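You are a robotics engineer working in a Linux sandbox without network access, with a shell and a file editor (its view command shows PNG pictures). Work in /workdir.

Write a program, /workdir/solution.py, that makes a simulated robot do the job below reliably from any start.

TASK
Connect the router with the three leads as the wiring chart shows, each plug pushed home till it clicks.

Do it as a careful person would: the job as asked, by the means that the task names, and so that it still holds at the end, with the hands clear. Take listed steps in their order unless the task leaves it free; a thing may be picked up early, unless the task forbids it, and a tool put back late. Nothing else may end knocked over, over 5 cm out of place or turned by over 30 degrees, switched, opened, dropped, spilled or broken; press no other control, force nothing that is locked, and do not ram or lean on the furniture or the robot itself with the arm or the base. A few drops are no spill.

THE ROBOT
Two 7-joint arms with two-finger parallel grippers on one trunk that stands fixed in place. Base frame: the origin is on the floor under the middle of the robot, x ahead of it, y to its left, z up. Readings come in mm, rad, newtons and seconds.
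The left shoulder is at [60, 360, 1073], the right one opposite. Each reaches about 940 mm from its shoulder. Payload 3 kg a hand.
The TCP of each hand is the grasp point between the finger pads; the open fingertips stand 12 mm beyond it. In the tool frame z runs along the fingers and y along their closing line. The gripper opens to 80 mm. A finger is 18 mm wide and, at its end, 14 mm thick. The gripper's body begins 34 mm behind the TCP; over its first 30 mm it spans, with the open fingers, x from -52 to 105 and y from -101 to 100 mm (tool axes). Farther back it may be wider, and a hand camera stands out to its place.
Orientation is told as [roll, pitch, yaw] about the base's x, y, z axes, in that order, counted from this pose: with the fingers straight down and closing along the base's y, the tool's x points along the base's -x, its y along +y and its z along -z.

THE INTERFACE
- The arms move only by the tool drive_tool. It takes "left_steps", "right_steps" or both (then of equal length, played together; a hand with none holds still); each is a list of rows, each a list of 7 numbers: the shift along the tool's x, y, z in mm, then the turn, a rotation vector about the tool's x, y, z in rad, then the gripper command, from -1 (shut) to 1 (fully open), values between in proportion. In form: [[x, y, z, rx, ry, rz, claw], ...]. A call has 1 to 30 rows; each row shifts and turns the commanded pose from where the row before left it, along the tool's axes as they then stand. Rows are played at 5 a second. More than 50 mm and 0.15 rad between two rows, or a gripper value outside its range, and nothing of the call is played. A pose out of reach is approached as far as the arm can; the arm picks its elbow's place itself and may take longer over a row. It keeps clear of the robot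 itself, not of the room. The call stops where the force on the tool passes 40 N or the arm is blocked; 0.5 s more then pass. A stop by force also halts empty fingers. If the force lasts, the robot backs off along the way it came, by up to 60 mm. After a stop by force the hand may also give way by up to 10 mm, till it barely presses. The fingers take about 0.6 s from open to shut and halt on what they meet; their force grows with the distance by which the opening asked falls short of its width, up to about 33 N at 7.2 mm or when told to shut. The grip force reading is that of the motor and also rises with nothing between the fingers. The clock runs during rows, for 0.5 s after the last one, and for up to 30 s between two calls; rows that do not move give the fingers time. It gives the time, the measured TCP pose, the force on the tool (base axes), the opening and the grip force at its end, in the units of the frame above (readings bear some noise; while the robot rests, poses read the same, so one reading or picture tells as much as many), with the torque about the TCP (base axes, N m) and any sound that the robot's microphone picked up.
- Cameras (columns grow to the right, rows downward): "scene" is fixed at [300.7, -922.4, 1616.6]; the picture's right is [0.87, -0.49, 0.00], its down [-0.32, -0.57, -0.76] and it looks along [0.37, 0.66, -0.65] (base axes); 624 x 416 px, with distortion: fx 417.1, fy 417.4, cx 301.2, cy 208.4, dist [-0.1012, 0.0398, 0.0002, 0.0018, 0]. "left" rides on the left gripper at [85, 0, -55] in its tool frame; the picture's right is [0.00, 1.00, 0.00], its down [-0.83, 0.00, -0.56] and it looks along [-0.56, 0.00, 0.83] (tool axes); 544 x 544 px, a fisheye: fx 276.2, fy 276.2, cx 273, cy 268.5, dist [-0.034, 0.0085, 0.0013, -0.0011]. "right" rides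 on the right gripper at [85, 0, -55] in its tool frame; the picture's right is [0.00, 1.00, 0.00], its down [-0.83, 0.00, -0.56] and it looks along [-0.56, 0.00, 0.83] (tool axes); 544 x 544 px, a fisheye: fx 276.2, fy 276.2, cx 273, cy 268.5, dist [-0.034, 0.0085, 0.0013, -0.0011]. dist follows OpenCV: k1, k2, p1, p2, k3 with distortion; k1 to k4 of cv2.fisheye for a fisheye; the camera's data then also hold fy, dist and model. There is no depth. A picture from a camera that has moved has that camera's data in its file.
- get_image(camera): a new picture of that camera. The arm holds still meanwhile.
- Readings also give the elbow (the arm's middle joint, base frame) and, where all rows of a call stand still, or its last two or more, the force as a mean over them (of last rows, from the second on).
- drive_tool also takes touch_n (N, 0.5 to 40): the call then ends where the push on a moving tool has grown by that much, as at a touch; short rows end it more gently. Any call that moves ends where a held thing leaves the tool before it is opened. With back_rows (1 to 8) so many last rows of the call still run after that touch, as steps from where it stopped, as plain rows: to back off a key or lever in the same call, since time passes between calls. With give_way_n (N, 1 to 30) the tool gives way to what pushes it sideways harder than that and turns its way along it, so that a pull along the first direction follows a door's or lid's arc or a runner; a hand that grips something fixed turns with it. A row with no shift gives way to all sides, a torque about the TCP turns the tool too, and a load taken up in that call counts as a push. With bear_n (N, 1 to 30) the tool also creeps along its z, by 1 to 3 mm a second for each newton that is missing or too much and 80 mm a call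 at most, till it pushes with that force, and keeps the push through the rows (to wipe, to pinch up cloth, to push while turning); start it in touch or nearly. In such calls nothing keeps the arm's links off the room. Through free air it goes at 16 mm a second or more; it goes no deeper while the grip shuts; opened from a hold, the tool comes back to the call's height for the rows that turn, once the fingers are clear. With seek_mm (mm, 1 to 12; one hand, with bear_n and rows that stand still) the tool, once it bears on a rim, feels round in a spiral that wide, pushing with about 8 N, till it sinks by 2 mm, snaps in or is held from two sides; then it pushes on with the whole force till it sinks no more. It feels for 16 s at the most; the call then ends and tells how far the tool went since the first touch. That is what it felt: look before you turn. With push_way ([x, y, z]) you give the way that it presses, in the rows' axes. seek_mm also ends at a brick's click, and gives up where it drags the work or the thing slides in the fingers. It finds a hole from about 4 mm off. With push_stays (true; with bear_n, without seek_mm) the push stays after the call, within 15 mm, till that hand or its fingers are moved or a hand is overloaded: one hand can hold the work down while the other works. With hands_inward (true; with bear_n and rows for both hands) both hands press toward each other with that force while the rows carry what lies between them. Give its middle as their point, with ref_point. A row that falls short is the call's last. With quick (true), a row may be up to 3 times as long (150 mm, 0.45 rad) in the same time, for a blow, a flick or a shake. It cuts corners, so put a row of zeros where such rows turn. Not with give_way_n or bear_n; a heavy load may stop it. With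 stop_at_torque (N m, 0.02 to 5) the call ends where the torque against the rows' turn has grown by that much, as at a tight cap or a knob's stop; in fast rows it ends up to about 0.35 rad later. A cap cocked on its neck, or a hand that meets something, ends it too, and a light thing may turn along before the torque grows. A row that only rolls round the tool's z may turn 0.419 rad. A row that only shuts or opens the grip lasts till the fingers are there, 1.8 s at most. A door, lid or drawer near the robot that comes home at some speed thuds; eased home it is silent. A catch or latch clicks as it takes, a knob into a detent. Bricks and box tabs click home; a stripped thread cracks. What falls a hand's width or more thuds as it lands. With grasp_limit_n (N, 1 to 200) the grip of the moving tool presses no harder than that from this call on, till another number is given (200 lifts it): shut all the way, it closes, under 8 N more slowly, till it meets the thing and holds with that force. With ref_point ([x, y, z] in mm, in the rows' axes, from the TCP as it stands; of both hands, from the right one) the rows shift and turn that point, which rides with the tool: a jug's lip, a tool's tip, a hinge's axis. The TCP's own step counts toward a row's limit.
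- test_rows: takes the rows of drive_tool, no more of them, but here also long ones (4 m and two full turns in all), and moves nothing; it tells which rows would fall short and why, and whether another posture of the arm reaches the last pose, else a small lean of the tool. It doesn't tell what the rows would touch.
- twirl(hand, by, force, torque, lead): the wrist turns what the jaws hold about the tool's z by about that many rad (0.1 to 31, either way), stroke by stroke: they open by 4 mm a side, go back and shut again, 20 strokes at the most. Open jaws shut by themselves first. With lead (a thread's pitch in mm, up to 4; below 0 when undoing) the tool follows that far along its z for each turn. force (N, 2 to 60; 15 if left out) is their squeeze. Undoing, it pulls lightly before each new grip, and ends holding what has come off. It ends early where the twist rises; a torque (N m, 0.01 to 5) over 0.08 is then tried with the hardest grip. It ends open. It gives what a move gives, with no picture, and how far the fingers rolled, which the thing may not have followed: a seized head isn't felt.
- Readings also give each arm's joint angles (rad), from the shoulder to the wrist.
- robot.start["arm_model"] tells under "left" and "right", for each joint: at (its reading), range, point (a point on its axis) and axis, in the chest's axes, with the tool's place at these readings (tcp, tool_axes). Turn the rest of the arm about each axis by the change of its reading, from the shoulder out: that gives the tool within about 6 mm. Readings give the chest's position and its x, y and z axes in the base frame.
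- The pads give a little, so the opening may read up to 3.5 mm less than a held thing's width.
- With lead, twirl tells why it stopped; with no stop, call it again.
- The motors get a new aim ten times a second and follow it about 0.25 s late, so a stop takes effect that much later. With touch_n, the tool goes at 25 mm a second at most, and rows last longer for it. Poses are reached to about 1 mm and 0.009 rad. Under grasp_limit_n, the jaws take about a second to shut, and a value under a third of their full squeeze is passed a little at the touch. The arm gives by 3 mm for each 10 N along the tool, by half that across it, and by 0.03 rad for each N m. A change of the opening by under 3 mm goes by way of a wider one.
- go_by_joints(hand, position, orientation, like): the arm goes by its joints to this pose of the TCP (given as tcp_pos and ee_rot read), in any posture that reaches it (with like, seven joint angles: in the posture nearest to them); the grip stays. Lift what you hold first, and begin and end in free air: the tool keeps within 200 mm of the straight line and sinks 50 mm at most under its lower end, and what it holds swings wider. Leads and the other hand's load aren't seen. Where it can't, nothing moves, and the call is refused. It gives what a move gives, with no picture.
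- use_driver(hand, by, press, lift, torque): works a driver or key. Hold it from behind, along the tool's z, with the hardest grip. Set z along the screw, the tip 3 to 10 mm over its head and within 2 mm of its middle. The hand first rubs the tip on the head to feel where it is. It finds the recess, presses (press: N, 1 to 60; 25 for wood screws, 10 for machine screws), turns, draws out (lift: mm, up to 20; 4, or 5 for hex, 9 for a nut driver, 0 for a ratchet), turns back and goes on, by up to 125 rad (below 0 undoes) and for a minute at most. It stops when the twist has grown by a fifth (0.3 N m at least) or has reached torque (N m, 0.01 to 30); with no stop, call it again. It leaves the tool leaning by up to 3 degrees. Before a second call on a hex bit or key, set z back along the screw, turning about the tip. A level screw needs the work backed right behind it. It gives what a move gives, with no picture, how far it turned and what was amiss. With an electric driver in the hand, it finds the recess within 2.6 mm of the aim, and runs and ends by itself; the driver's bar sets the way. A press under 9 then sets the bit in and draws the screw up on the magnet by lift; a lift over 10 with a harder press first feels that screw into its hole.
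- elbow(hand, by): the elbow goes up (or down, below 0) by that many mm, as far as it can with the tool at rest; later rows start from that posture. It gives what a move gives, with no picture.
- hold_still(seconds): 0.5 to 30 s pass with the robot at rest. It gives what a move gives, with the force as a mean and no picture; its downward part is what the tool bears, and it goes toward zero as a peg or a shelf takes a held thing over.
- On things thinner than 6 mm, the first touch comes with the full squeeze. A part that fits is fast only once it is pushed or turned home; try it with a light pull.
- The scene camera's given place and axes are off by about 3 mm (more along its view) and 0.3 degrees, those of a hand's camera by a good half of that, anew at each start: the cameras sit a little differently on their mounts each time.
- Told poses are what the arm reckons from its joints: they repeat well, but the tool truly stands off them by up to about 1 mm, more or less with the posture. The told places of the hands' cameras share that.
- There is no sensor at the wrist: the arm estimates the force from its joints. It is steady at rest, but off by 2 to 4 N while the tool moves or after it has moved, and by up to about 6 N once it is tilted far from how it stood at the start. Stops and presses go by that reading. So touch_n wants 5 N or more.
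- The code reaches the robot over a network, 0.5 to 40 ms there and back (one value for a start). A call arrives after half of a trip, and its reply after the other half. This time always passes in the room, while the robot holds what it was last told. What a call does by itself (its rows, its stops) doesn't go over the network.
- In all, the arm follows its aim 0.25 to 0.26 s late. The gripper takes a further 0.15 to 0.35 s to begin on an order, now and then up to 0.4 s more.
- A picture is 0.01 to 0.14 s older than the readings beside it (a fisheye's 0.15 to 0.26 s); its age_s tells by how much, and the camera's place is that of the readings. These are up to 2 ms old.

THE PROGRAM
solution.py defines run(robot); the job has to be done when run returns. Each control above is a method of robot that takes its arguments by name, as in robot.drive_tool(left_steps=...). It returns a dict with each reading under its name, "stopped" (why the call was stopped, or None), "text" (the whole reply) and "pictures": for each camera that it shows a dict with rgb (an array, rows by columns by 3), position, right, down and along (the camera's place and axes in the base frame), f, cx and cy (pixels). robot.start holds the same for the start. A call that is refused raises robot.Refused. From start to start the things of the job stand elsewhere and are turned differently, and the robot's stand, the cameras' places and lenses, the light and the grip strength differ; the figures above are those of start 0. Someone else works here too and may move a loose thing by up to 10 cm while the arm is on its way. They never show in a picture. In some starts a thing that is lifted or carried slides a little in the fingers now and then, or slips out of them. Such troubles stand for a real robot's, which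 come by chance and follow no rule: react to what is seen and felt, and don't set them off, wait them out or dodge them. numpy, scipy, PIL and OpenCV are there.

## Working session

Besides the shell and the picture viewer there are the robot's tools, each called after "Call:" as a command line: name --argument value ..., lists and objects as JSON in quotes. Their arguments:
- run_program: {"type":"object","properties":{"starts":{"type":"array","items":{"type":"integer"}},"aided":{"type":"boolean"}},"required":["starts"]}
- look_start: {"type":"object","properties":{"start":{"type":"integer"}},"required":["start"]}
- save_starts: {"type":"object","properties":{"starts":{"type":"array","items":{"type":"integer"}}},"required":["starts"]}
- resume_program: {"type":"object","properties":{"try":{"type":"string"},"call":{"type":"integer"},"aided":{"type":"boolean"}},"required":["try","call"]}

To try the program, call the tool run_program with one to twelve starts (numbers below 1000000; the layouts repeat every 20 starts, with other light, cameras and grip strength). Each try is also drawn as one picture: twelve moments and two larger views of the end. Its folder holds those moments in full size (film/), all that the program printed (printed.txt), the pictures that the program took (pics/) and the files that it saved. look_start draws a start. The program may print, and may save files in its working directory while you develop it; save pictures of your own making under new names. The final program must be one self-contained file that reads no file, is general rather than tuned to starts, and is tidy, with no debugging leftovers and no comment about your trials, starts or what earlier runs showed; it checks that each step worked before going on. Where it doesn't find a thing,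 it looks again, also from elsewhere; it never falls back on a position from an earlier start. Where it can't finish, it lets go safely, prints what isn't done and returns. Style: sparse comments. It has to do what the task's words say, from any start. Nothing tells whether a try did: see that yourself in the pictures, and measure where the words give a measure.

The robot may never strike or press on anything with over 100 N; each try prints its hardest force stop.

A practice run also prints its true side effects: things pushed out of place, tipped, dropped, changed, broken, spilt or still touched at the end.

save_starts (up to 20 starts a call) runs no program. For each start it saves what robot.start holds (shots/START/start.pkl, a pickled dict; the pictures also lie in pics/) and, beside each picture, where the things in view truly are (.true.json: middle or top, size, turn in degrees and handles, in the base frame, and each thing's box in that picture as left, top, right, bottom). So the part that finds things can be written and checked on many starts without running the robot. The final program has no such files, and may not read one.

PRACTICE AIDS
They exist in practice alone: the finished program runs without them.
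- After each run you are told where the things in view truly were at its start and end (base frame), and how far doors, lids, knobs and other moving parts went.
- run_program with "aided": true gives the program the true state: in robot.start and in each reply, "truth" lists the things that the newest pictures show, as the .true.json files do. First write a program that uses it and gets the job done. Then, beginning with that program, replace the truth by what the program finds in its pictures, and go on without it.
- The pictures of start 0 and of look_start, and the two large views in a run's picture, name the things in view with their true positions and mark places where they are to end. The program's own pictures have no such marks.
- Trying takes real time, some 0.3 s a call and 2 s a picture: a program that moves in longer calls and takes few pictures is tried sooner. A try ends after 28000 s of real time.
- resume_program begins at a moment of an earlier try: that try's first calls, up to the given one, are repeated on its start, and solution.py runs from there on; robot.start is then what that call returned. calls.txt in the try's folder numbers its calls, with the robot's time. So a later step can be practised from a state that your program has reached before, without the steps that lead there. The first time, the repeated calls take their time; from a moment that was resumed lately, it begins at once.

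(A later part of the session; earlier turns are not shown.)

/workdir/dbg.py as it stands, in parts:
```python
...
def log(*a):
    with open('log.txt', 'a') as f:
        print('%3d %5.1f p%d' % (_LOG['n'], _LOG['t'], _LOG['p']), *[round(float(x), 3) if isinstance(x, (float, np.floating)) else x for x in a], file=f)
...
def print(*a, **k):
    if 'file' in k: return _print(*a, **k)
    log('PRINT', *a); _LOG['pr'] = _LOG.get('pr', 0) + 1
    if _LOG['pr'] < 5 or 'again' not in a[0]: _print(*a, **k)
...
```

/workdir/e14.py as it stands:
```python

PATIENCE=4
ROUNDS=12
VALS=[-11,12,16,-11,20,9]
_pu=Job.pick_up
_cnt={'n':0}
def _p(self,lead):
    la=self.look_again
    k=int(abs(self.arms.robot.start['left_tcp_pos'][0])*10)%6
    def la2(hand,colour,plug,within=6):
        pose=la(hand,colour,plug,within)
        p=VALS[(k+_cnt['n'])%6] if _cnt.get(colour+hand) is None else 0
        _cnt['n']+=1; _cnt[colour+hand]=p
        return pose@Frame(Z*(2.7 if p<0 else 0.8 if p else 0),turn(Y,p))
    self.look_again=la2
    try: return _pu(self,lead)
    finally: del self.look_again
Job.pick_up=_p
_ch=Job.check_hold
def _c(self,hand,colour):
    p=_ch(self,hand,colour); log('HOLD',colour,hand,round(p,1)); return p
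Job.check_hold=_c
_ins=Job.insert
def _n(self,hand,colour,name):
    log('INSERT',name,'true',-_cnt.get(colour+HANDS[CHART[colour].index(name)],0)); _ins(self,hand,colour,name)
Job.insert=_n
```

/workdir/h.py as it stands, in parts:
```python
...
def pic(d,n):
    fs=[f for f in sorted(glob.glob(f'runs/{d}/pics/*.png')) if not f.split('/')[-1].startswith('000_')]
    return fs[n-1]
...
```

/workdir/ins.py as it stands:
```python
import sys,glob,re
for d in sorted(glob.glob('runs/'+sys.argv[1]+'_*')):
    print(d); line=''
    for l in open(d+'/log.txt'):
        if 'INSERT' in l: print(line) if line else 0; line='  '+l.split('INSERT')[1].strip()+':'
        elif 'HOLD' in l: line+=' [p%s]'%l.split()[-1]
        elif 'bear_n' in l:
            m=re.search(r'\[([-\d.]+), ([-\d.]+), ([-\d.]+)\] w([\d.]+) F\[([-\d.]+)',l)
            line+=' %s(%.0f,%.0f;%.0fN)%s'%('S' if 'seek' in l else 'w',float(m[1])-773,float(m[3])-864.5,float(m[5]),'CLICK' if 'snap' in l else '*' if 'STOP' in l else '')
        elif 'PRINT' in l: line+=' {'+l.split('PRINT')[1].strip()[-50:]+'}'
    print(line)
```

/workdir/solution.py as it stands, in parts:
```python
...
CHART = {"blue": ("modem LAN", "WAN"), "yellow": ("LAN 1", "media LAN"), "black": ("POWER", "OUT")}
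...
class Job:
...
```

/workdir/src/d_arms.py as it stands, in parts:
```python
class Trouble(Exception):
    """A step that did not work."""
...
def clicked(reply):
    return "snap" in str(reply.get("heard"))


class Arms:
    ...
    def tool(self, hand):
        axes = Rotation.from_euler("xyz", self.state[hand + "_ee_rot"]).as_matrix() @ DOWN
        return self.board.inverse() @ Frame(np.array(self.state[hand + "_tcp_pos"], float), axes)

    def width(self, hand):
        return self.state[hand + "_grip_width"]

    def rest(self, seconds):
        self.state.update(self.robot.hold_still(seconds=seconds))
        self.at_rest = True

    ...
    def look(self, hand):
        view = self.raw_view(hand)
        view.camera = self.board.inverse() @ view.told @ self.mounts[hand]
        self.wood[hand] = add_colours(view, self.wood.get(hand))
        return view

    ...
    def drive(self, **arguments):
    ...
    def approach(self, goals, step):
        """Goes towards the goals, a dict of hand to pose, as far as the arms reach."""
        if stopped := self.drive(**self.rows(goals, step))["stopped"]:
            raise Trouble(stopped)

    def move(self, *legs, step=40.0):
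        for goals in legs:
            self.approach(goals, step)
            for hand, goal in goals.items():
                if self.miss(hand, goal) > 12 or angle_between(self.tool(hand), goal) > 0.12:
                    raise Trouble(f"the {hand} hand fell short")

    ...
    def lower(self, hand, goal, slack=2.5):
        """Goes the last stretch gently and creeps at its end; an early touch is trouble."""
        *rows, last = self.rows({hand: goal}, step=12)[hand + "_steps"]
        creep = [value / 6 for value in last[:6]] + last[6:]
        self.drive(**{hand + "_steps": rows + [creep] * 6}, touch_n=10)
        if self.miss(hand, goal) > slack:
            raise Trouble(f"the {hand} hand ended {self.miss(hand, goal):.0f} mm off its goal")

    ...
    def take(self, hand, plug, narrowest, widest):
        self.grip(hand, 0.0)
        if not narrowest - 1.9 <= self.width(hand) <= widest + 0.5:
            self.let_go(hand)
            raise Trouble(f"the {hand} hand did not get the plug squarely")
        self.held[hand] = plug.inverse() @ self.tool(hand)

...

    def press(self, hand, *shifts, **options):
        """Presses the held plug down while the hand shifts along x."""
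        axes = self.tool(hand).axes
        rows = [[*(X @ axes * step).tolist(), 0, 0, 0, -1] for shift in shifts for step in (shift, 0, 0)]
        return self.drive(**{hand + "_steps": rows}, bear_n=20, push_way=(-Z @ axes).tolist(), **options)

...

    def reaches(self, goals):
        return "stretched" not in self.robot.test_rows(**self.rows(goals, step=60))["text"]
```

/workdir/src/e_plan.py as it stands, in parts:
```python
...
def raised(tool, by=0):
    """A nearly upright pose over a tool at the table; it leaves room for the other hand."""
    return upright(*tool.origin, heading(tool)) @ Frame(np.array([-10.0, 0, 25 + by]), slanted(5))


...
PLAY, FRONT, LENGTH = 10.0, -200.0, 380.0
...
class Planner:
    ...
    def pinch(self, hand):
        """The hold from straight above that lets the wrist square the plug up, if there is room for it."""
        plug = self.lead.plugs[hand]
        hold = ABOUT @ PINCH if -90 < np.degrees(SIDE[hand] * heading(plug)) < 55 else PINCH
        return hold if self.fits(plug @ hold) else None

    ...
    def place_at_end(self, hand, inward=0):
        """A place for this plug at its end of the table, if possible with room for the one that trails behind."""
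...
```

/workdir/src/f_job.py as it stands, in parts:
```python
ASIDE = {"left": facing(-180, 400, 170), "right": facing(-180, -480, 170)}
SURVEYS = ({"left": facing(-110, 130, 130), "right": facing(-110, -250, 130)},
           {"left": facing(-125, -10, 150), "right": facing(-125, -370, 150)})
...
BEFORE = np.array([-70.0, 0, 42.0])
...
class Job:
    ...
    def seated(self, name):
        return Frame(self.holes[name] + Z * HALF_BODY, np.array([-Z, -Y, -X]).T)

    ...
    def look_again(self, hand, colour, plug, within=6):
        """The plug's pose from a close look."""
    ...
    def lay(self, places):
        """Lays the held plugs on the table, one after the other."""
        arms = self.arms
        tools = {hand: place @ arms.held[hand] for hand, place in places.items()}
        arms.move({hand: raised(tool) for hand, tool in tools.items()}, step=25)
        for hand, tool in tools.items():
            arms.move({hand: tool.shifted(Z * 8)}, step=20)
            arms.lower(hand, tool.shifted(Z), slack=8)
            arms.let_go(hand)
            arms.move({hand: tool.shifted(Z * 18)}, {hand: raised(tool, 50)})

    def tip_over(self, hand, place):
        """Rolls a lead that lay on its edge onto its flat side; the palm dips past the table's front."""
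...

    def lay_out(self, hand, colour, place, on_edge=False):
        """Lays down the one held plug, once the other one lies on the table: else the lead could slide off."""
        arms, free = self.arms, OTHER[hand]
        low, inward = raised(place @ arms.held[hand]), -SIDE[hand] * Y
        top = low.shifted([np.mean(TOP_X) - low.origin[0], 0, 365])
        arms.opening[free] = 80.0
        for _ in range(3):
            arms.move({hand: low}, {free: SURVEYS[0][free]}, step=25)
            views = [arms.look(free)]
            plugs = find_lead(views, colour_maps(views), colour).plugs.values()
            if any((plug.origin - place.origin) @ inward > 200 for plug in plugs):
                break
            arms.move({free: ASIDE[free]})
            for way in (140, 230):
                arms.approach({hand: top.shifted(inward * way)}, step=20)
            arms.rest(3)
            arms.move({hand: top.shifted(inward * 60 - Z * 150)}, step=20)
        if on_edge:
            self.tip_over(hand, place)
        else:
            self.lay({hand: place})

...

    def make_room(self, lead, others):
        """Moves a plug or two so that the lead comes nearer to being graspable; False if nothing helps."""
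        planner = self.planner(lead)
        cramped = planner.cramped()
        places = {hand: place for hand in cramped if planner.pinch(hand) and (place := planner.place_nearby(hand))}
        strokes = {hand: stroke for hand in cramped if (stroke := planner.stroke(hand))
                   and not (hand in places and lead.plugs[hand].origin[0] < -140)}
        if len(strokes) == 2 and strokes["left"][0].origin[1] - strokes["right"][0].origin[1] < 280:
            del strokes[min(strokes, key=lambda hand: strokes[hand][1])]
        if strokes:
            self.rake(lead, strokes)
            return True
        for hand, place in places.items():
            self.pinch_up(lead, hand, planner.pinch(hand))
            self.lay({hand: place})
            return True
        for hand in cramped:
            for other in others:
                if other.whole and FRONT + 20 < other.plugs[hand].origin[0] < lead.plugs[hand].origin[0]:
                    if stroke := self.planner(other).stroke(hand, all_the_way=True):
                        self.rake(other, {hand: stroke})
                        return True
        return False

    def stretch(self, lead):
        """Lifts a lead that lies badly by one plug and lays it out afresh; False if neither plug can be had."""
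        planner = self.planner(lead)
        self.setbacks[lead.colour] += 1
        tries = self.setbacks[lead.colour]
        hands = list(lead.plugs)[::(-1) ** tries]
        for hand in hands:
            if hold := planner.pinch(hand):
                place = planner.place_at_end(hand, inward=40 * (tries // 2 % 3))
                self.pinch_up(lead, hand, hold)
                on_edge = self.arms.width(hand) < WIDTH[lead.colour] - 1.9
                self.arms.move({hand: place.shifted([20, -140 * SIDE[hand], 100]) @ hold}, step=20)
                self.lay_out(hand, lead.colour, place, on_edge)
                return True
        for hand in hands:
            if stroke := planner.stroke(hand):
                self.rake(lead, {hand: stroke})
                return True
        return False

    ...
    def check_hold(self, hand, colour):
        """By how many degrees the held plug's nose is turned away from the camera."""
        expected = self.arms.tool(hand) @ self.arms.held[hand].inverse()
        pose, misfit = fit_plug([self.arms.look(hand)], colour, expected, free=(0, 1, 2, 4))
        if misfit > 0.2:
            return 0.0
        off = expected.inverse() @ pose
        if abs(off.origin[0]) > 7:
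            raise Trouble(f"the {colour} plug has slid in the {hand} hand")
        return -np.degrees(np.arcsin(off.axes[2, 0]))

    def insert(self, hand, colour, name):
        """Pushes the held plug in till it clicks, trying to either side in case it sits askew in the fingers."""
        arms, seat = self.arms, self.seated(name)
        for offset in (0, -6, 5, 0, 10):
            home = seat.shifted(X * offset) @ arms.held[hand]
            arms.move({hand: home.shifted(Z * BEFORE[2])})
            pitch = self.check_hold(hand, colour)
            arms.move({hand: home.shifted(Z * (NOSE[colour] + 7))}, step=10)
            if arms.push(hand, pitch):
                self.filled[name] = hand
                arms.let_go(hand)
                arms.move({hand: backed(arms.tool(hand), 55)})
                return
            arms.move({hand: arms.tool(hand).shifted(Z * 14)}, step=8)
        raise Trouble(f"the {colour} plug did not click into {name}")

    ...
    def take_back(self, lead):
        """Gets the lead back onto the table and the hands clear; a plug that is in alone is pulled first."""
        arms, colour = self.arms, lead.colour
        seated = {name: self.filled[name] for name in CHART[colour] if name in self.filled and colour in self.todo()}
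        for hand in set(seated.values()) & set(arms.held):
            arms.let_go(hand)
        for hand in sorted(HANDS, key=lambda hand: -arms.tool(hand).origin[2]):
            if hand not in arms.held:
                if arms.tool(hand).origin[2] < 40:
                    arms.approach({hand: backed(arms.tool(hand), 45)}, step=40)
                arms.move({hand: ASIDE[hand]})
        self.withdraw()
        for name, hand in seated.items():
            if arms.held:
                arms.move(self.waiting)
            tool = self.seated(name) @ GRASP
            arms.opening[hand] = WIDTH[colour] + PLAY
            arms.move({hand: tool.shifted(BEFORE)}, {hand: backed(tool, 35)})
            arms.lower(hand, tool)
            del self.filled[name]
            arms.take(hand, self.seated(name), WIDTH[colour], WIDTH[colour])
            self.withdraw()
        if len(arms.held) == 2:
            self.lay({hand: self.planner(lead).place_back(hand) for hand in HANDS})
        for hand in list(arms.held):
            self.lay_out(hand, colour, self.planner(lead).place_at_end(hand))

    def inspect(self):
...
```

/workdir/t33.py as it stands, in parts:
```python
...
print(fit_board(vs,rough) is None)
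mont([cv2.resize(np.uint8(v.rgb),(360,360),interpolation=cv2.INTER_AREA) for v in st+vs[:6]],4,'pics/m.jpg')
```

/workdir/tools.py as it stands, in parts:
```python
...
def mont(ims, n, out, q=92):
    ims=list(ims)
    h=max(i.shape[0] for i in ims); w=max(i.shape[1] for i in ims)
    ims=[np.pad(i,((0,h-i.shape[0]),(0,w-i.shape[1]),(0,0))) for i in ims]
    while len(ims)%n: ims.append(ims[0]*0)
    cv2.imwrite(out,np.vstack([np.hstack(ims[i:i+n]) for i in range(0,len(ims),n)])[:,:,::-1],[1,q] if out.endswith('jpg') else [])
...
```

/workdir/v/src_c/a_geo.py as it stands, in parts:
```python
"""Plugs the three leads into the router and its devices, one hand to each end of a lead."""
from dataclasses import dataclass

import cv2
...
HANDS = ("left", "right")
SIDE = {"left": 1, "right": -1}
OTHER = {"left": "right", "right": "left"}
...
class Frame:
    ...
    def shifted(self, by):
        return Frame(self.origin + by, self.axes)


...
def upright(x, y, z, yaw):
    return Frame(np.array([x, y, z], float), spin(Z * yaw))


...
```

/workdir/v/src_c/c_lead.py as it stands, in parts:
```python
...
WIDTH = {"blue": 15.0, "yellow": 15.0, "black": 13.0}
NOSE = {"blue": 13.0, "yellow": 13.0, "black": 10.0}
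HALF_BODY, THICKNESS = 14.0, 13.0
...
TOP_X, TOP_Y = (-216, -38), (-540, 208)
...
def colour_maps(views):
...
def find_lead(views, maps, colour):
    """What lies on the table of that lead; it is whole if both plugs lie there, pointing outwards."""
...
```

```bash
cd /workdir && n=$(grep -n "has slid" runs/045_start4/log.txt | head -1 | cut -d: -f1); sed -n "$((n+4)),\$p" runs/045_start4/log.txt | grep -v 'hold_' | sed -E "s/(bla|yel|rem)\[[^]]*\]y[-0-9]+t[0-9]+//g; s/ +/ /g; s/F\[/[/g; s/STOP.*/STOP/" | grep 'truth\|PRINT\|touch' | cut -c1-130 | uniq -f 4; python3 - <<'E'
from h import *
d='045_start4'
fs=[f for f in sorted(glob.glob(f'runs/{d}/pics/*.png')) if not f.split('/')[-1].startswith('000_')]
ims=[]
for n in range(55,len(fs)+1):
    im=cv2.resize(cv2.imread(fs[n-1])[:,:,::-1],(330,330),interpolation=cv2.INTER_AREA)
    cv2.putText(im,f'{n} '+fs[n-1].split('/')[-1],(5,20),0,0.55,(255,255,0),2); ims.append(im)
print(len(ims)); mont(ims[:4]+ims[-8:],4,'pics/m.jpg')
E
```

```text
301 477.5 p54 .drive {'touch_n': 10} l [773.0, 169.7, 864.2] w25.3 [2.9, 0.6, -0.2] 
307 487.3 p54 .drive {'touch_n': 10} l [617.7, 175.7, 817.7] w14.4 [0.2, 0.0, -1.3] 
311 492.4 p54 PRINT Trying again: the right hand fell short
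316 500.9 p55 .truth left blu[627, 42, 806]y24t90 blu[617, -296, 827]y-180t11 
319 504.9 p55 .drive {'touch_n': 10} r [619.9, -306.2, 828.8] w14.7 [-2.0, -2.2, -0.2] STOP
319 504.9 p55 PRINT Trying again: the right hand ended 12 mm off its goal
324 512.4 p56 .truth left blu[626, 48, 806]y22t90 blu[619, -288, 836]y-180t13 
327 516.3 p56 .drive {'touch_n': 10} r [620.3, -308.9, 827.6] w14.7 [0.9, -3.1, -0.4] STOP
327 516.3 p56 PRINT Trying again: the right hand ended 11 mm off its goal
334 527.2 p57 .truth left blu[624, 54, 806]y30t90 blu[617, -316, 810]y174t74 
335 527.2 p58 .truth right blu[624, 54, 806]y30t90 blu[617, -316, 810]y174t74 
338 531.7 p59 .truth left blu[624, 54, 806]y30t90 blu[617, -316, 810]y174t74 
340 534.6 p59 .drive {'touch_n': 10} l [627.5, 50.5, 816.1] w25.0 [-1.3, -1.0, 0.4] 
346 541.2 p60 .truth right blu[633, 40, 832]y30t54 blu[616, -318, 809]y175t77 
348 544.2 p60 .drive {'touch_n': 10} r [615.4, -313.5, 816.3] w25.3 [0.5, -2.6, 0.5] 
353 552.6 p60 PRINT Trying again: the plug slipped out of the right hand
359 562.2 p61 .truth right blu[620, 183, 830]y1t58 blu[649, -122, 807]y-86t90 
362 566.6 p61 .drive {'touch_n': 10} l [619.1, 193.8, 817.6] w14.4 [0.0, 1.2, 0.2] 
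368 573.8 p62 .truth left blu[612, 205, 810]y99t80 blu[647, -142, 810]y-21t99 
369 573.8 p63 .truth right blu[612, 205, 810]y99t80 blu[647, -142, 810]y-21t99 
372 576.7 p64 .truth left blu[612, 205, 810]y99t80 blu[647, -142, 810]y-21t99 
373 576.7 p65 .truth right blu[612, 205, 810]y99t80 blu[647, -142, 810]y-21t99 
376 581.7 p66 .truth left blu[612, 205, 810]y99t80 blu[647, -142, 810]y-21t99 
377 585.0 p66 .drive {'touch_n': 10} l [610.2, 201.7, 818.5] w25.3 [-0.4, 1.0, 0.5] 
384 595.3 p67 .truth right blu[618, 153, 835]y-141t90 blu[669, -216, 810]y-49t98 
388 604.2 p67 .drive {'touch_n': 10} l [596.6, 157.8, 846.9] w12.5 [4.2, 0.5, 0.5] 
391 609.0 p67 PRINT Not done: the blue lead from modem LAN to WAN
13
```

View /workdir/pics/m.jpg

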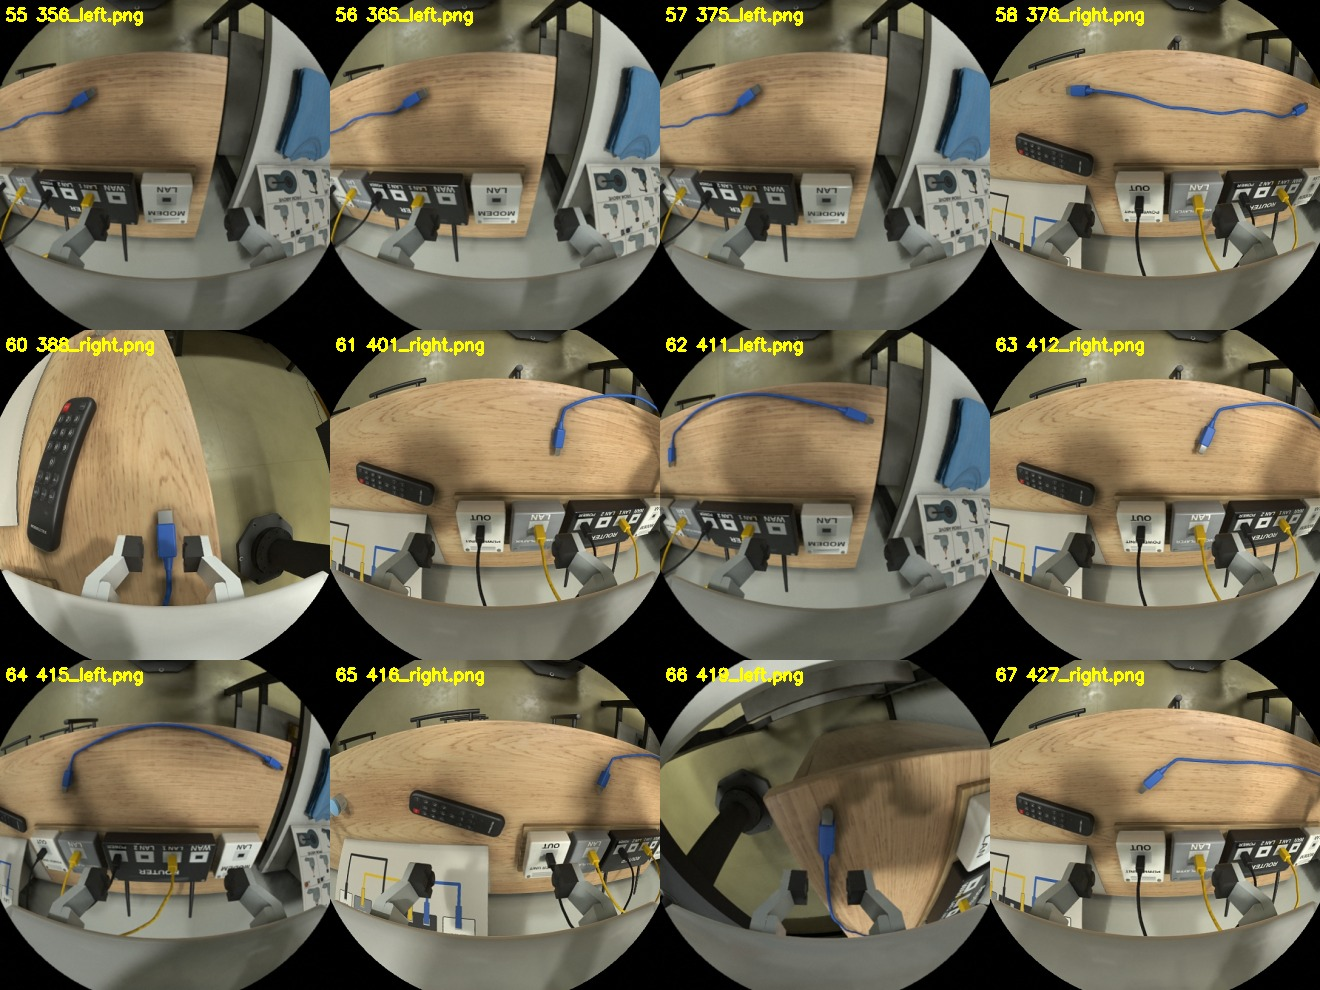

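```bash
cd /workdir && python3 - <<'E'
def sub(f,a,b):
    s=open(f).read(); assert s.count(a)==1,(f,a,s.count(a)); open(f,'w').write(s.replace(a,b))
f='src/d_arms.py'
s=open(f).read()
a=s.index('    def press(self'); b=s.index('    def reaches')
s=s[:a]+'''    def press(self, hand, force, *shifts, **options):
        """Presses the held plug down while the hand shifts along x."""
        axes = self.tool(hand).axes
        rows = [[*(X @ axes * step).tolist(), 0, 0, 0, -1] for shift in shifts for step in (shift, 0, 0)]
        return self.drive(**{hand + "_steps": rows}, bear_n=force, push_way=(-Z @ axes).tolist(), **options)

    def push(self, hand, home, pitch):
        """Feels for the hole and pushes the plug in; True if it clicks. One that jams askew is rocked upright."""
        reply = self.press(hand, 20, 0, seek_mm=6)
        if clicked(reply) or not reply["stopped"]:
            return clicked(reply)
        lean = pitch - 2 - 2 * (self.tool(hand).origin - home.origin)[0]
        for _ in range(min(2 + int(abs(lean) / 4), 7)):
            if clicked(reply) or self.tool(hand).origin[2] < home.origin[2] - 3:
                break
            reply = self.press(hand, 20, *np.sign(lean) * np.array([4.5, -2.5, 0]))
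        if not reply["stopped"]:
            return clicked(self.press(hand, 3, 0, 0)) or clicked(reply)
        return clicked(reply)

    def pull(self, hand, way):
        """Draws the hand on slowly till the lead is lightly taut."""
        row = [*(way @ self.tool(hand).axes * 1.5).tolist(), 0, 0, 0, -1]
        self.drive(**{hand + "_steps": [row] * 24}, touch_n=8)

'''+s[b:]
open(f,'w').write(s)

f='src/f_job.py'
sub(f,'''            arms.move({hand: tool.shifted(Z * 8)}, step=20)
            arms.lower(hand, tool.shifted(Z), slack=8)
''','''            arms.move({hand: tool.shifted(Z * 20)}, step=20)
            arms.lower(hand, tool.shifted(Z), slack=25)
''')
s=open(f).read()
a=s.index('    def lay_out(self'); b=s.index('    def make_room')
s=s[:a]+'''    def trail(self, hand, colour, place):
        """Draws the one held plug to the place till the other one lies on the table, where it cannot slide off."""
        arms, free = self.arms, OTHER[hand]
        low, inward = raised(place @ arms.held[hand]), -SIDE[hand] * Y
        top = low.shifted([np.mean(TOP_X) - low.origin[0], 0, 365])
        arms.opening[free] = 80.0
        for _ in range(3):
            arms.move({hand: low}, {free: SURVEYS[0][free]}, step=25)
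            views = [arms.look(free)]
            lead = find_lead(views, colour_maps(views), colour)
            for plug in lead.plugs.values():
                if (plug.origin - place.origin) @ inward > 200:
                    return replace(lead, plugs={free: plug})
            arms.move({free: ASIDE[free]})
            for way in (140, 230):
                arms.approach({hand: top.shifted(inward * way)}, step=20)
            arms.rest(3)
            arms.move({hand: top.shifted(inward * 60 - Z * 150)}, step=20)
        return None

    def pinch_up(self, lead, hand, hold):
        arms = self.arms
        arms.opening[hand] = WIDTH[lead.colour] + PLAY
        aside = {other: ASIDE[other] for other in HANDS if other not in arms.held}
        arms.move({**aside, hand: (lead.plugs[hand] @ hold).shifted(Z * 45)})
        plug = self.look_again(hand, lead.colour, lead.plugs[hand])
        arms.lower(hand, plug @ hold)
        arms.take(hand, plug, THICKNESS, np.hypot(WIDTH[lead.colour], THICKNESS))
        arms.move({hand: plug.shifted(Z * 25) @ hold}, step=20)

    def straighten(self, hand, place):
        """Pulls the bends out of a lead pinched at both ends and lays its right plug down; gives the left's place."""
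        arms, free = self.arms, OTHER[hand]
        places = {hand: place, free: place @ upright(10 - LENGTH, 0, 0, np.pi)}
        tools = {side: places[side].shifted(Z * 20) @ arms.held[side] for side in HANDS}
        arms.move({hand: tools[hand], free: tools[free].shifted(SIDE[hand] * 40 * Y)}, step=20)
        arms.lower(free, tools[free], slack=8)
        arms.pull(free, SIDE[free] * Y)
        places[free] = place @ upright(-LENGTH - 5, 0, 0, np.pi)
        self.lay({"right": places["right"]})
        arms.move({"right": ASIDE["right"]})
        return places["left"]

'''+s[b:]
a=s.index('    def stretch(self'); b=s.index('        for hand in hands:\n            if stroke')
s=s[:a]+'''    def lay_afresh(self, lead, hand, hold, place):
        arms, free = self.arms, OTHER[hand]
        self.pinch_up(lead, hand, hold)
        arms.move({hand: place.shifted([20, -140 * SIDE[hand], 100]) @ hold}, step=20)
        trailing = self.trail(hand, lead.colour, place)
        if trailing and (hold := self.planner(trailing).pinch(free)):
            self.pinch_up(trailing, free, hold)
            hand, place = "left", self.straighten(hand, place)
        if arms.width(hand) < WIDTH[lead.colour] - 1.9:
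            self.tip_over(hand, place)
        else:
            self.lay({hand: place})

    def stretch(self, lead):
        """Lifts a lead that lies badly and lays it out straight; False if neither plug can be had."""
        planner = self.planner(lead)
        self.setbacks[lead.colour] += 1
        tries = self.setbacks[lead.colour]
        hands = list(lead.plugs)[::(-1) ** tries]
        for hand in hands:
            if hold := planner.pinch(hand):
                self.lay_afresh(lead, hand, hold, planner.place_at_end(hand, inward=40 * (tries // 2 % 3)))
                return True
'''+s[b:]
open(f,'w').write(s)
sub(f,'            self.lay_out(hand, colour, self.planner(lead).place_at_end(hand))\n','''            place = self.planner(lead).place_at_end(hand)
            self.trail(hand, colour, place)
            self.lay({hand: place})
''')
sub(f,'''        if abs(off.origin[0]) > 7:
            raise Trouble(f"the {colour} plug has slid in the {hand} hand")
        return -np.degrees(np.arcsin(off.axes[2, 0]))
''','''        if abs(off.origin[0]) > 7:
            raise Trouble(f"the {colour} plug has slid in the {hand} hand")
        return -np.degrees(np.arcsin(off.axes[2, 0]))
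''')
sub(f,'''        arms, seat = self.arms, self.seated(name)
        for offset in (0, -6, 5, 0, 10):
            home = seat.shifted(X * offset) @ arms.held[hand]
            arms.move({hand: home.shifted(Z * BEFORE[2])})
            pitch = self.check_hold(hand, colour)
            arms.move({hand: home.shifted(Z * (NOSE[colour] + 7))}, step=10)
            if arms.push(hand, pitch):''','''        arms, home = self.arms, self.seated(name) @ self.arms.held[hand]
        for offset in (0, -6, 5, 0, 10):
            arms.move({hand: home.shifted([offset, 0, BEFORE[2]])})
            pitch = self.check_hold(hand, colour)
            arms.move({hand: home.shifted([offset, 0, NOSE[colour] + 7])}, step=10)
            if arms.push(hand, home, pitch):''')
sub('src/a_geo.py','from dataclasses import dataclass\n','from dataclasses import dataclass, replace\n')
E
cat > e7.py <<'E'
def run(robot):
    job=resumed(robot)
    job.filled={'LAN 1':'left','media LAN':'right','POWER':'left','OUT':'right'}
    job.locate_sockets=lambda: None
    job.run()
E
cat > st.sh <<'E'
# usage: st.sh rundir colour-prefix : compact story of one lead
grep -v 'hold_\|\.test' runs/$1/log.txt | grep 'truth\|PRINT\|touch_n.: 8\|bear_n\|STOP\|SHORT' | python3 -c "
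import sys,re
last=None
for l in sys.stdin:
    if '.truth' in l:
        t=' '.join(re.findall(r'$2\[[^]]*\]y[-0-9]+t[0-9]+',l))
        if t!=last and t: print(' '.join(l.split()[:3]),t)
        last=t
    else: print(re.sub(r'\s+',' ',re.sub(r'STOP stopped in row|the commanded.*|\(the readings.*','',l))[:170])
"
E
sh mkexp.sh 045_start4 e7.py
```

```text
(no output)
```

Call:
resume_program --try "045_start4" --call 365 --aided true

```text
start 4: the program ran to its end; ended at 698 s after 90 calls; force stops 2, the hardest at 40 N; side effects: none; picture: runs/046_start4/film.png
truly, at the start (base frame, mm): blue lead middle [712.0, -2.0, 803.0]; blue plug middle [702.0, 190.0, 806.0], turned 3.0 degrees; blue plug middle [732.0, -194.0, 806.0], turned -171.0 degrees; yellow lead middle [653.0, -1.0, 803.0]; yellow plug middle [641.0, 190.0, 806.0], turned 0.0 degrees; yellow plug middle [700.0, -186.0, 806.0], turned -159.0 degrees; black lead middle [620.0, -138.0, 803.0]; black plug middle [614.0, 53.0, 806.0], turned 3.0 degrees; black plug middle [631.0, -329.0, 806.0], turned -177.0 degrees; remote control middle [720.0, -400.0, 809.0], turned 160.0 degrees
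truly, at the end (base frame, mm): blue lead middle [766.0, 129.0, 961.0]; blue plug middle [783.0, 170.0, 859.0], turned -90.0 degrees; blue plug middle [783.0, 86.0, 858.0], turned -90.0 degrees; yellow lead middle [789.0, -60.0, 954.0]; yellow plug middle [782.0, 38.0, 859.0], turned 89.0 degrees; yellow plug middle [784.0, -143.0, 859.0], turned 90.0 degrees; black lead middle [795.0, -156.0, 954.0]; black plug middle [783.0, -58.0, 860.0], turned 90.0 degrees; black plug middle [783.0, -235.0, 860.0], turned 90.0 degrees; remote control middle [720.0, -400.0, 809.0], turned 160.0 degrees; folded blue t-shirt middle [652.0, 509.0, 771.0], turned -89.0 degrees; folded blue t-shirt middle [655.0, 513.0, 750.0], turned -91.0 degrees
truly, parts that move: top sideboard drawer slides from 0 (shut) to 308 (open) mm: 0 at the start, 0 to 0 on the way, 0 at the end; yellow spray button slides from 0 (shut) to 5 (open) mm: -0 at the start, -0 to -0 on the way, -0 at the end; left sideboard door turns from 0 (shut) to 108 (open) degrees: 0 at the start, 0 to 0 on the way, 0 at the end; middle sideboard drawer slides from 0 (shut) to 308 (open) mm: 0 at the start, 0 to 0 on the way, 0 at the end
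```

```bash
cd /workdir && sh st.sh 046_start4 blu | head -70
```

```text
9 573.8 p1 blu[612, 205, 810]y99t80 blu[647, -142, 810]y-21t99
25 596.1 p6 blu[654, 51, 809]y97t84 blu[620, -321, 835]y-84t93
28 600.3 p7 blu[654, 51, 809]y97t84 blu[620, -321, 836]y-84t93
 34 615.0 p7 .drive {'touch_n': 8} l [618.9, 79.8, 838.3] w12.2 F[0.9, -2.2, -0.9] 19 (left hand): the force on the tool changed by as much as was asked; 
51 641.4 p8 blu[624, 78, 806]y153t90 blu[613, -298, 809]y6t98
63 656.8 p11 blu[617, 63, 832]y153t53 blu[613, -299, 807]y5t90
72 668.7 p12 blu[782, 172, 901]y-90t2 blu[622, -85, 870]y-24t44
 74 674.3 p12 .drive {'bear_n': 20, 'seek_mm': 6} l [773.1, 168.2, 862.5] w14.4 F[2.4, 1.3, 2.1] 3 (left hand): it sank and bears again, or is held from two sides; 
81 684.5 p13 blu[783, 169, 859]y-90t1 blu[782, 85, 900]y-90t4
 83 690.3 p13 .drive {'bear_n': 20, 'seek_mm': 6} r [773.0, 86.4, 863.0] w14.4 F[-1.4, -2.4, -1.4] 3 (right hand): it sank and bears again, or is held from two sides; 
89 698.3 p14 blu[783, 170, 859]y-90t1 blu[783, 86, 858]y-90t0
```

```bash
cd /workdir && cat > e15.py <<'E'

PATIENCE=9
ROUNDS=22
_init=Job.__init__
def _i(self,robot):
    _init(self,robot); self.fresh=set(CHART)
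Job.__init__=_i
_con=Job.connect
def _cn(self,lead):
    if lead.colour in self.fresh:
        self.fresh.discard(lead.colour); self.setbacks[lead.colour]=len(self.fresh)%2
        log('PRINT forced stretch',lead.colour)
        if self.stretch(lead): self.setbacks[lead.colour]=0; return
    _con(self,lead)
Job.connect=_cn
E
sed -i 's/^PATIENCE=4$//; s/^ROUNDS=12$//' e14.py; cat src/*.py e14.py e15.py dbg.py > solution.py; python3 -c "import ast;ast.parse(open('solution.py').read())"; python3 -m pyflakes solution.py 2>/dev/null | head
```

```text
(no output)
```

Call:
run_program --starts '[2,4,7,17]' --aided true

```text
start 2: the program ran to its end; ended at 499 s after 330 calls; force stops 0; side effects: none; picture: runs/047_start2/film.png
truly, at the start (base frame, mm): blue lead middle [708.0, -25.0, 803.0]; blue plug middle [719.0, 167.0, 806.0], turned -3.0 degrees; blue plug middle [698.0, -218.0, 806.0], turned 177.0 degrees; yellow lead middle [646.0, -1.0, 803.0]; yellow plug middle [633.0, 191.0, 806.0], turned 4.0 degrees; yellow plug middle [659.0, -193.0, 806.0], turned -176.0 degrees; black lead middle [605.0, -146.0, 803.0]; black plug middle [606.0, 45.0, 806.0], turned 0.0 degrees; black plug middle [604.0, -336.0, 806.0], turned 180.0 degrees
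truly, at the end (base frame, mm): blue lead middle [792.0, 116.0, 962.0]; blue plug middle [783.0, 169.0, 859.0], turned 90.0 degrees; blue plug middle [784.0, 86.0, 859.0], turned 90.0 degrees; yellow lead middle [795.0, -63.0, 952.0]; yellow plug middle [782.0, 38.0, 859.0], turned 90.0 degrees; yellow plug middle [783.0, -143.0, 859.0], turned 90.0 degrees; black lead middle [796.0, -155.0, 955.0]; black plug middle [784.0, -58.0, 862.0], turned 90.0 degrees; black plug middle [784.0, -235.0, 862.0], turned 90.0 degrees; remote control middle [720.0, -400.0, 809.0], turned 160.0 degrees; folded blue t-shirt middle [652.0, 509.0, 771.0], turned -89.0 degrees
truly, parts that move: top sideboard drawer slides from 0 (shut) to 308 (open) mm: 0 at the start, 0 to 0 on the way, 0 at the end; left sideboard door turns from 0 (shut) to 108 (open) degrees: 0 at the start, 0 to 0 on the way, 0 at the end; yellow spray button slides from 0 (shut) to 5 (open) mm: -0 at the start, -0 to -0 on the way, -0 at the end
Trying again: the yellow plug has slid in the left hand

start 4: the program ran to its end; ended at 781 s after 523 calls; force stops 1, the hardest at 40 N; side effects: none; picture: runs/047_start4/film.png
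truly, at the start (base frame, mm): blue lead middle [712.0, -2.0, 803.0]; blue plug middle [702.0, 190.0, 806.0], turned 3.0 degrees; blue plug middle [732.0, -194.0, 806.0], turned -171.0 degrees; yellow lead middle [653.0, -1.0, 803.0]; yellow plug middle [641.0, 190.0, 806.0], turned 0.0 degrees; yellow plug middle [700.0, -186.0, 806.0], turned -159.0 degrees; black lead middle [620.0, -138.0, 803.0]; black plug middle [614.0, 53.0, 806.0], turned 3.0 degrees; black plug middle [631.0, -329.0, 806.0], turned -177.0 degrees; remote control middle [720.0, -400.0, 809.0], turned 160.0 degrees
truly, at the end (base frame, mm): blue lead middle [791.0, 113.0, 961.0]; blue plug middle [784.0, 169.0, 859.0], turned 90.0 degrees; blue plug middle [784.0, 86.0, 859.0], turned 90.0 degrees; yellow lead middle [800.0, -62.0, 951.0]; yellow plug middle [782.0, 38.0, 859.0], turned 90.0 degrees; yellow plug middle [783.0, -143.0, 858.0], turned 90.0 degrees; black lead middle [815.0, -158.0, 944.0]; black plug middle [783.0, -58.0, 860.0], turned 91.0 degrees; black plug middle [782.0, -235.0, 862.0], turned 89.0 degrees; remote control middle [720.0, -400.0, 809.0], turned 160.0 degrees; folded blue t-shirt middle [652.0, 509.0, 771.0], turned -89.0 degrees
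truly, parts that move: top sideboard drawer slides from 0 (shut) to 308 (open) mm: 0 at the start, 0 to 0 on the way, 0 at the end; yellow spray button slides from 0 (shut) to 5 (open) mm: -0 at the start, -0 to -0 on the way, -0 at the end; left sideboard door turns from 0 (shut) to 108 (open) degrees: 0 at the start, 0 to 0 on the way, 0 at the end
Trying again: the black plug has slid in the right hand
Trying again: the yellow plug has slid in the left hand
Trying again: the yellow plug has slid in the left hand
Trying again: the plug slipped out of the left hand

start 7: the program ran to its end; ended at 614 s after 384 calls; force stops 0; side effects: none; picture: runs/047_start7/film.png
truly, at the start (base frame, mm): blue lead middle [660.0, -44.0, 803.0]; blue plug middle [654.0, 148.0, 806.0], turned 2.0 degrees; blue plug middle [666.0, -236.0, 806.0], turned -178.0 degrees; yellow lead middle [614.0, -65.0, 803.0]; yellow plug middle [597.0, 127.0, 806.0], turned 5.0 degrees; yellow plug middle [630.0, -256.0, 806.0], turned -175.0 degrees; black lead middle [569.0, -184.0, 803.0]; black plug middle [566.0, 7.0, 806.0], turned 1.0 degrees; black plug middle [573.0, -375.0, 806.0], turned -179.0 degrees; remote control middle [670.0, -450.0, 809.0], turned 160.0 degrees
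truly, at the end (base frame, mm): blue lead middle [758.0, 66.0, 956.0]; blue plug middle [732.0, 119.0, 859.0], turned 90.0 degrees; blue plug middle [733.0, 36.0, 858.0], turned 90.0 degrees; yellow lead middle [742.0, -111.0, 954.0]; yellow plug middle [734.0, -12.0, 859.0], turned 90.0 degrees; yellow plug middle [734.0, -193.0, 859.0], turned 90.0 degrees; black lead middle [752.0, -207.0, 951.0]; black plug middle [732.0, -108.0, 861.0], turned 86.0 degrees; black plug middle [733.0, -285.0, 860.0], turned 91.0 degrees; remote control middle [670.0, -450.0, 809.0], turned 160.0 degrees; folded blue t-shirt middle [602.0, 458.0, 771.0], turned -89.0 degrees
truly, parts that move: top sideboard drawer slides from 0 (shut) to 308 (open) mm: 0 at the start, 0 to 0 on the way, 0 at the end; left sideboard door turns from 0 (shut) to 108 (open) degrees: 0 at the start, 0 to 0 on the way, 0 at the end; yellow spray button slides from 0 (shut) to 5 (open) mm: -0 at the start, -0 to -0 on the way, -0 at the end
Trying again: the black plug has slid in the left hand
Trying again: the blue plug has slid in the left hand

start 17: the program ran to its end; ended at 568 s after 367 calls; force stops 0; side effects: none; picture: runs/047_start17/film.png
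truly, at the start (base frame, mm): blue lead middle [703.0, 163.0, 803.0]; blue plug middle [721.0, 355.0, 806.0], turned -6.0 degrees; blue plug middle [684.0, -29.0, 806.0], turned 174.0 degrees; yellow lead middle [608.0, 146.0, 803.0]; yellow plug middle [596.0, 337.0, 806.0], turned 7.0 degrees; yellow plug middle [578.0, -40.0, 806.0], turned 160.0 degrees; black lead middle [646.0, 79.0, 803.0]; black plug middle [642.0, 269.0, 806.0], turned 1.0 degrees; black plug middle [648.0, -112.0, 806.0], turned 179.0 degrees; remote control middle [720.0, -250.0, 809.0], turned 160.0 degrees
truly, at the end (base frame, mm): blue lead middle [777.0, 270.0, 961.0]; blue plug middle [783.0, 319.0, 859.0], turned 90.0 degrees; blue plug middle [783.0, 236.0, 858.0], turned -90.0 degrees; yellow lead middle [802.0, 86.0, 951.0]; yellow plug middle [782.0, 188.0, 860.0], turned 89.0 degrees; yellow plug middle [783.0, 7.0, 859.0], turned 90.0 degrees; black lead middle [795.0, -6.0, 955.0]; black plug middle [784.0, 92.0, 861.0], turned 90.0 degrees; black plug middle [784.0, -85.0, 861.0], turned 91.0 degrees; remote control middle [720.0, -250.0, 809.0], turned 160.0 degrees; folded blue t-shirt middle [652.0, 658.0, 771.0], turned -89.0 degrees
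truly, parts that move: top sideboard drawer slides from 0 (shut) to 308 (open) mm: 0 at the start, 0 to 0 on the way, 0 at the end; left sideboard door turns from 0 (shut) to 108 (open) degrees: 0 at the start, 0 to 0 on the way, 0 at the end
Trying again: the yellow plug has slid in the left hand
Trying again: the right hand ended 9 mm off its goal
```

```bash
cd /workdir && python3 ins.py 047; grep -h "touch_n': 8" runs/047_*/log.txt | cut -c1-130
```

```text
runs/047_start17
 {forced stretch yellow}
  LAN 1 true 11: [p3.8] S(5,7;-3N) [p6.7] S(-12,-4;-0N)* {g again: the yellow plug has slid in the left hand}
  LAN 1 true 0: [p2.2] S(0,3;2N)CLICK
  media LAN true 0: [p-0.5] S(1,-1;0N)CLICK {forced stretch black}
  POWER true -12: [p4.2] S(5,3;-1N)* w(4,2;-2N) w(2,-0;-2N)CLICK w(2,-0;2N)
  OUT true -16: [p-3.9] S(4,4;-2N)* w(4,3;-1N) w(0,-0;-6N)CLICK w(1,-0;-1N) {forced stretch blue} {ying again: the right hand ended 9 mm off its goal}
  modem LAN true 0: [p-0.7] S(-1,0;-2N)CLICK
  WAN true 0: [p1.1] S(-2,3;-0N)CLICK
runs/047_start2
 {forced stretch black}
  POWER true -12: [p0.3] S(2,1;-1N)CLICK
  OUT true -16: [p0.1] S(4,3;-0N)* w(2,0;-1N)CLICK w(3,0;4N) {forced stretch yellow}
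  LAN 1 true 11: [p7.7] S(5,12;1N) [p18.8] S(-13,-5;-1N)* {g again: the yellow plug has slid in the left hand}
  LAN 1 true 0: [p1.8] S(-1,1;0N)CLICK
  media LAN true 0: [p3.5] S(0,0;1N)CLICK {forced stretch blue}
  modem LAN true -12: [p-8.5] S(1,-1;-1N)CLICK
  WAN true -16: [p-7.7] S(5,6;0N)* w(4,4;2N) w(1,-0;2N)CLICK w(2,-0;-0N)
runs/047_start4
 {forced stretch black}
  POWER true -9: [p-1.0] S(0,-2;3N)CLICK
  OUT true 11: [p18.3] S(-2,-3;2N) {g again: the black plug has slid in the right hand}
  POWER true 0: [p4.3] S(-1,-2;2N)CLICK
  OUT true 0: [p0.0] S(-4,2;-1N)* w(-2,1;-6N) w(0,-1;-6N) w(2,-4;2N)CLICK {forced stretch yellow}
  LAN 1 true 11: [p6.6] S(-8,-6;2N)* {g again: the yellow plug has slid in the left hand}
  LAN 1 true 0: {g again: the yellow plug has slid in the left hand} {rying again: the plug slipped out of the left hand}
  LAN 1 true 0: [p7.2] S(-4,3;4N)* w(-0,-1;0N)CLICK w(0,-1;7N)
  media LAN true 0: [p2.0] S(-0,-1;-0N)CLICK {forced stretch blue}
  modem LAN true -20: [p-12.4] S(4,2;4N)* w(2,-1;1N) w(-1,-5;-4N)CLICK w(-1,-5;-2N)
  WAN true -9: [p-4.1] S(0,-2;1N)CLICK
runs/047_start7
 {forced stretch black}
  POWER true 11: [p15.2] S(-48,-4;-2N)* [p6.8] S(-63,-4;1N) [p7.0] S(-50,-4;3N) {ng again: the black plug has slid in the left hand}
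  POWER true 0: [p0.0] S(-54,4;0N)* w(-51,1;-1N)CLICK w(-51,1;2N)
  OUT true 0: [p2.6] S(-51,-0;0N)CLICK {forced stretch yellow}
  LAN 1 true -12: [p-9.1] S(-50,0;-2N)CLICK
  media LAN true -16: [p-8.9] S(-46,5;-2N)* w(-48,2;-6N) w(-50,-2;-7N)CLICK w(-50,-2;-3N) {forced stretch blue}
  modem LAN true 11: [p4.2] S(-53,-5;-2N)* {ing again: the blue plug has slid in the left hand}
  modem LAN true 0: [p4.7] S(-53,5;2N)* w(-50,0;-1N)CLICK w(-49,1;2N)
  WAN true 0: [p1.5] S(-52,-1;-1N)CLICK
 46  55.8 p13    .drive {'touch_n': 8} l [608.4, 230.6, 839.2] w14.0 F[-0.4, -2.0, 1.2] STOP stopped in row 21 (left hand): the fo
181 269.1 p34    .drive {'touch_n': 8} r [619.8, -86.3, 840.1] w12.4 F[1.6, 3.7, 1.5] STOP stopped in row 21 (right hand): the for
276 430.9 p49    .drive {'touch_n': 8} l [619.6, 230.6, 840.6] w14.0 F[0.9, -3.4, 0.1] STOP stopped in row 20 (left hand): the for
 46  55.9 p13    .drive {'touch_n': 8} l [597.4, 78.5, 840.4] w12.0 F[-0.3, -4.6, -0.8] STOP stopped in row 18 (left hand): the fo
134 195.6 p27    .drive {'touch_n': 8} r [620.5, -236.2, 839.3] w13.6 F[-0.6, 3.0, -0.7] STOP stopped in row 20 (right hand): the 
272 410.4 p49    .drive {'touch_n': 8} l [618.4, 79.8, 840.2] w13.6 F[-0.7, -5.5, 0.6] STOP stopped in row 19 (left hand): the for
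 62  76.8 p16    .drive {'touch_n': 8} l [601.6, 86.6, 840.2] w12.2 F[-0.6, -4.1, 0.6] STOP stopped in row 19 (left hand): the for
211 316.8 p37    .drive {'touch_n': 8} r [619.5, -234.3, 839.8] w14.1 F[-0.2, 3.6, 2.1] STOP stopped in row 20 (right hand): the f
344 513.6 p56    .drive {'touch_n': 8} l [617.9, 117.2, 839.7] w14.4 F[-0.5, -3.3, -0.7] STOP stopped in row 18 (left hand): the f
465 687.9 p79    .drive {'touch_n': 8} l [618.3, 80.4, 839.5] w14.1 F[-0.3, -3.3, -0.2] STOP stopped in row 20 (left hand): the fo
 46  58.3 p13    .drive {'touch_n': 8} l [565.7, 30.2, 840.1] w12.0 F[-1.7, -5.2, -2.7] STOP stopped in row 20 (left hand): the fo
192 316.2 p36    .drive {'touch_n': 8} r [569.4, -285.0, 840.1] w14.0 F[-0.9, 3.5, -1.1] STOP stopped in row 20 (right hand): the 
284 459.9 p51    .drive {'touch_n': 8} l [568.8, 27.7, 842.4] w14.0 F[-1.6, -3.8, -1.0] STOP stopped in row 18 (left hand): the fo
```

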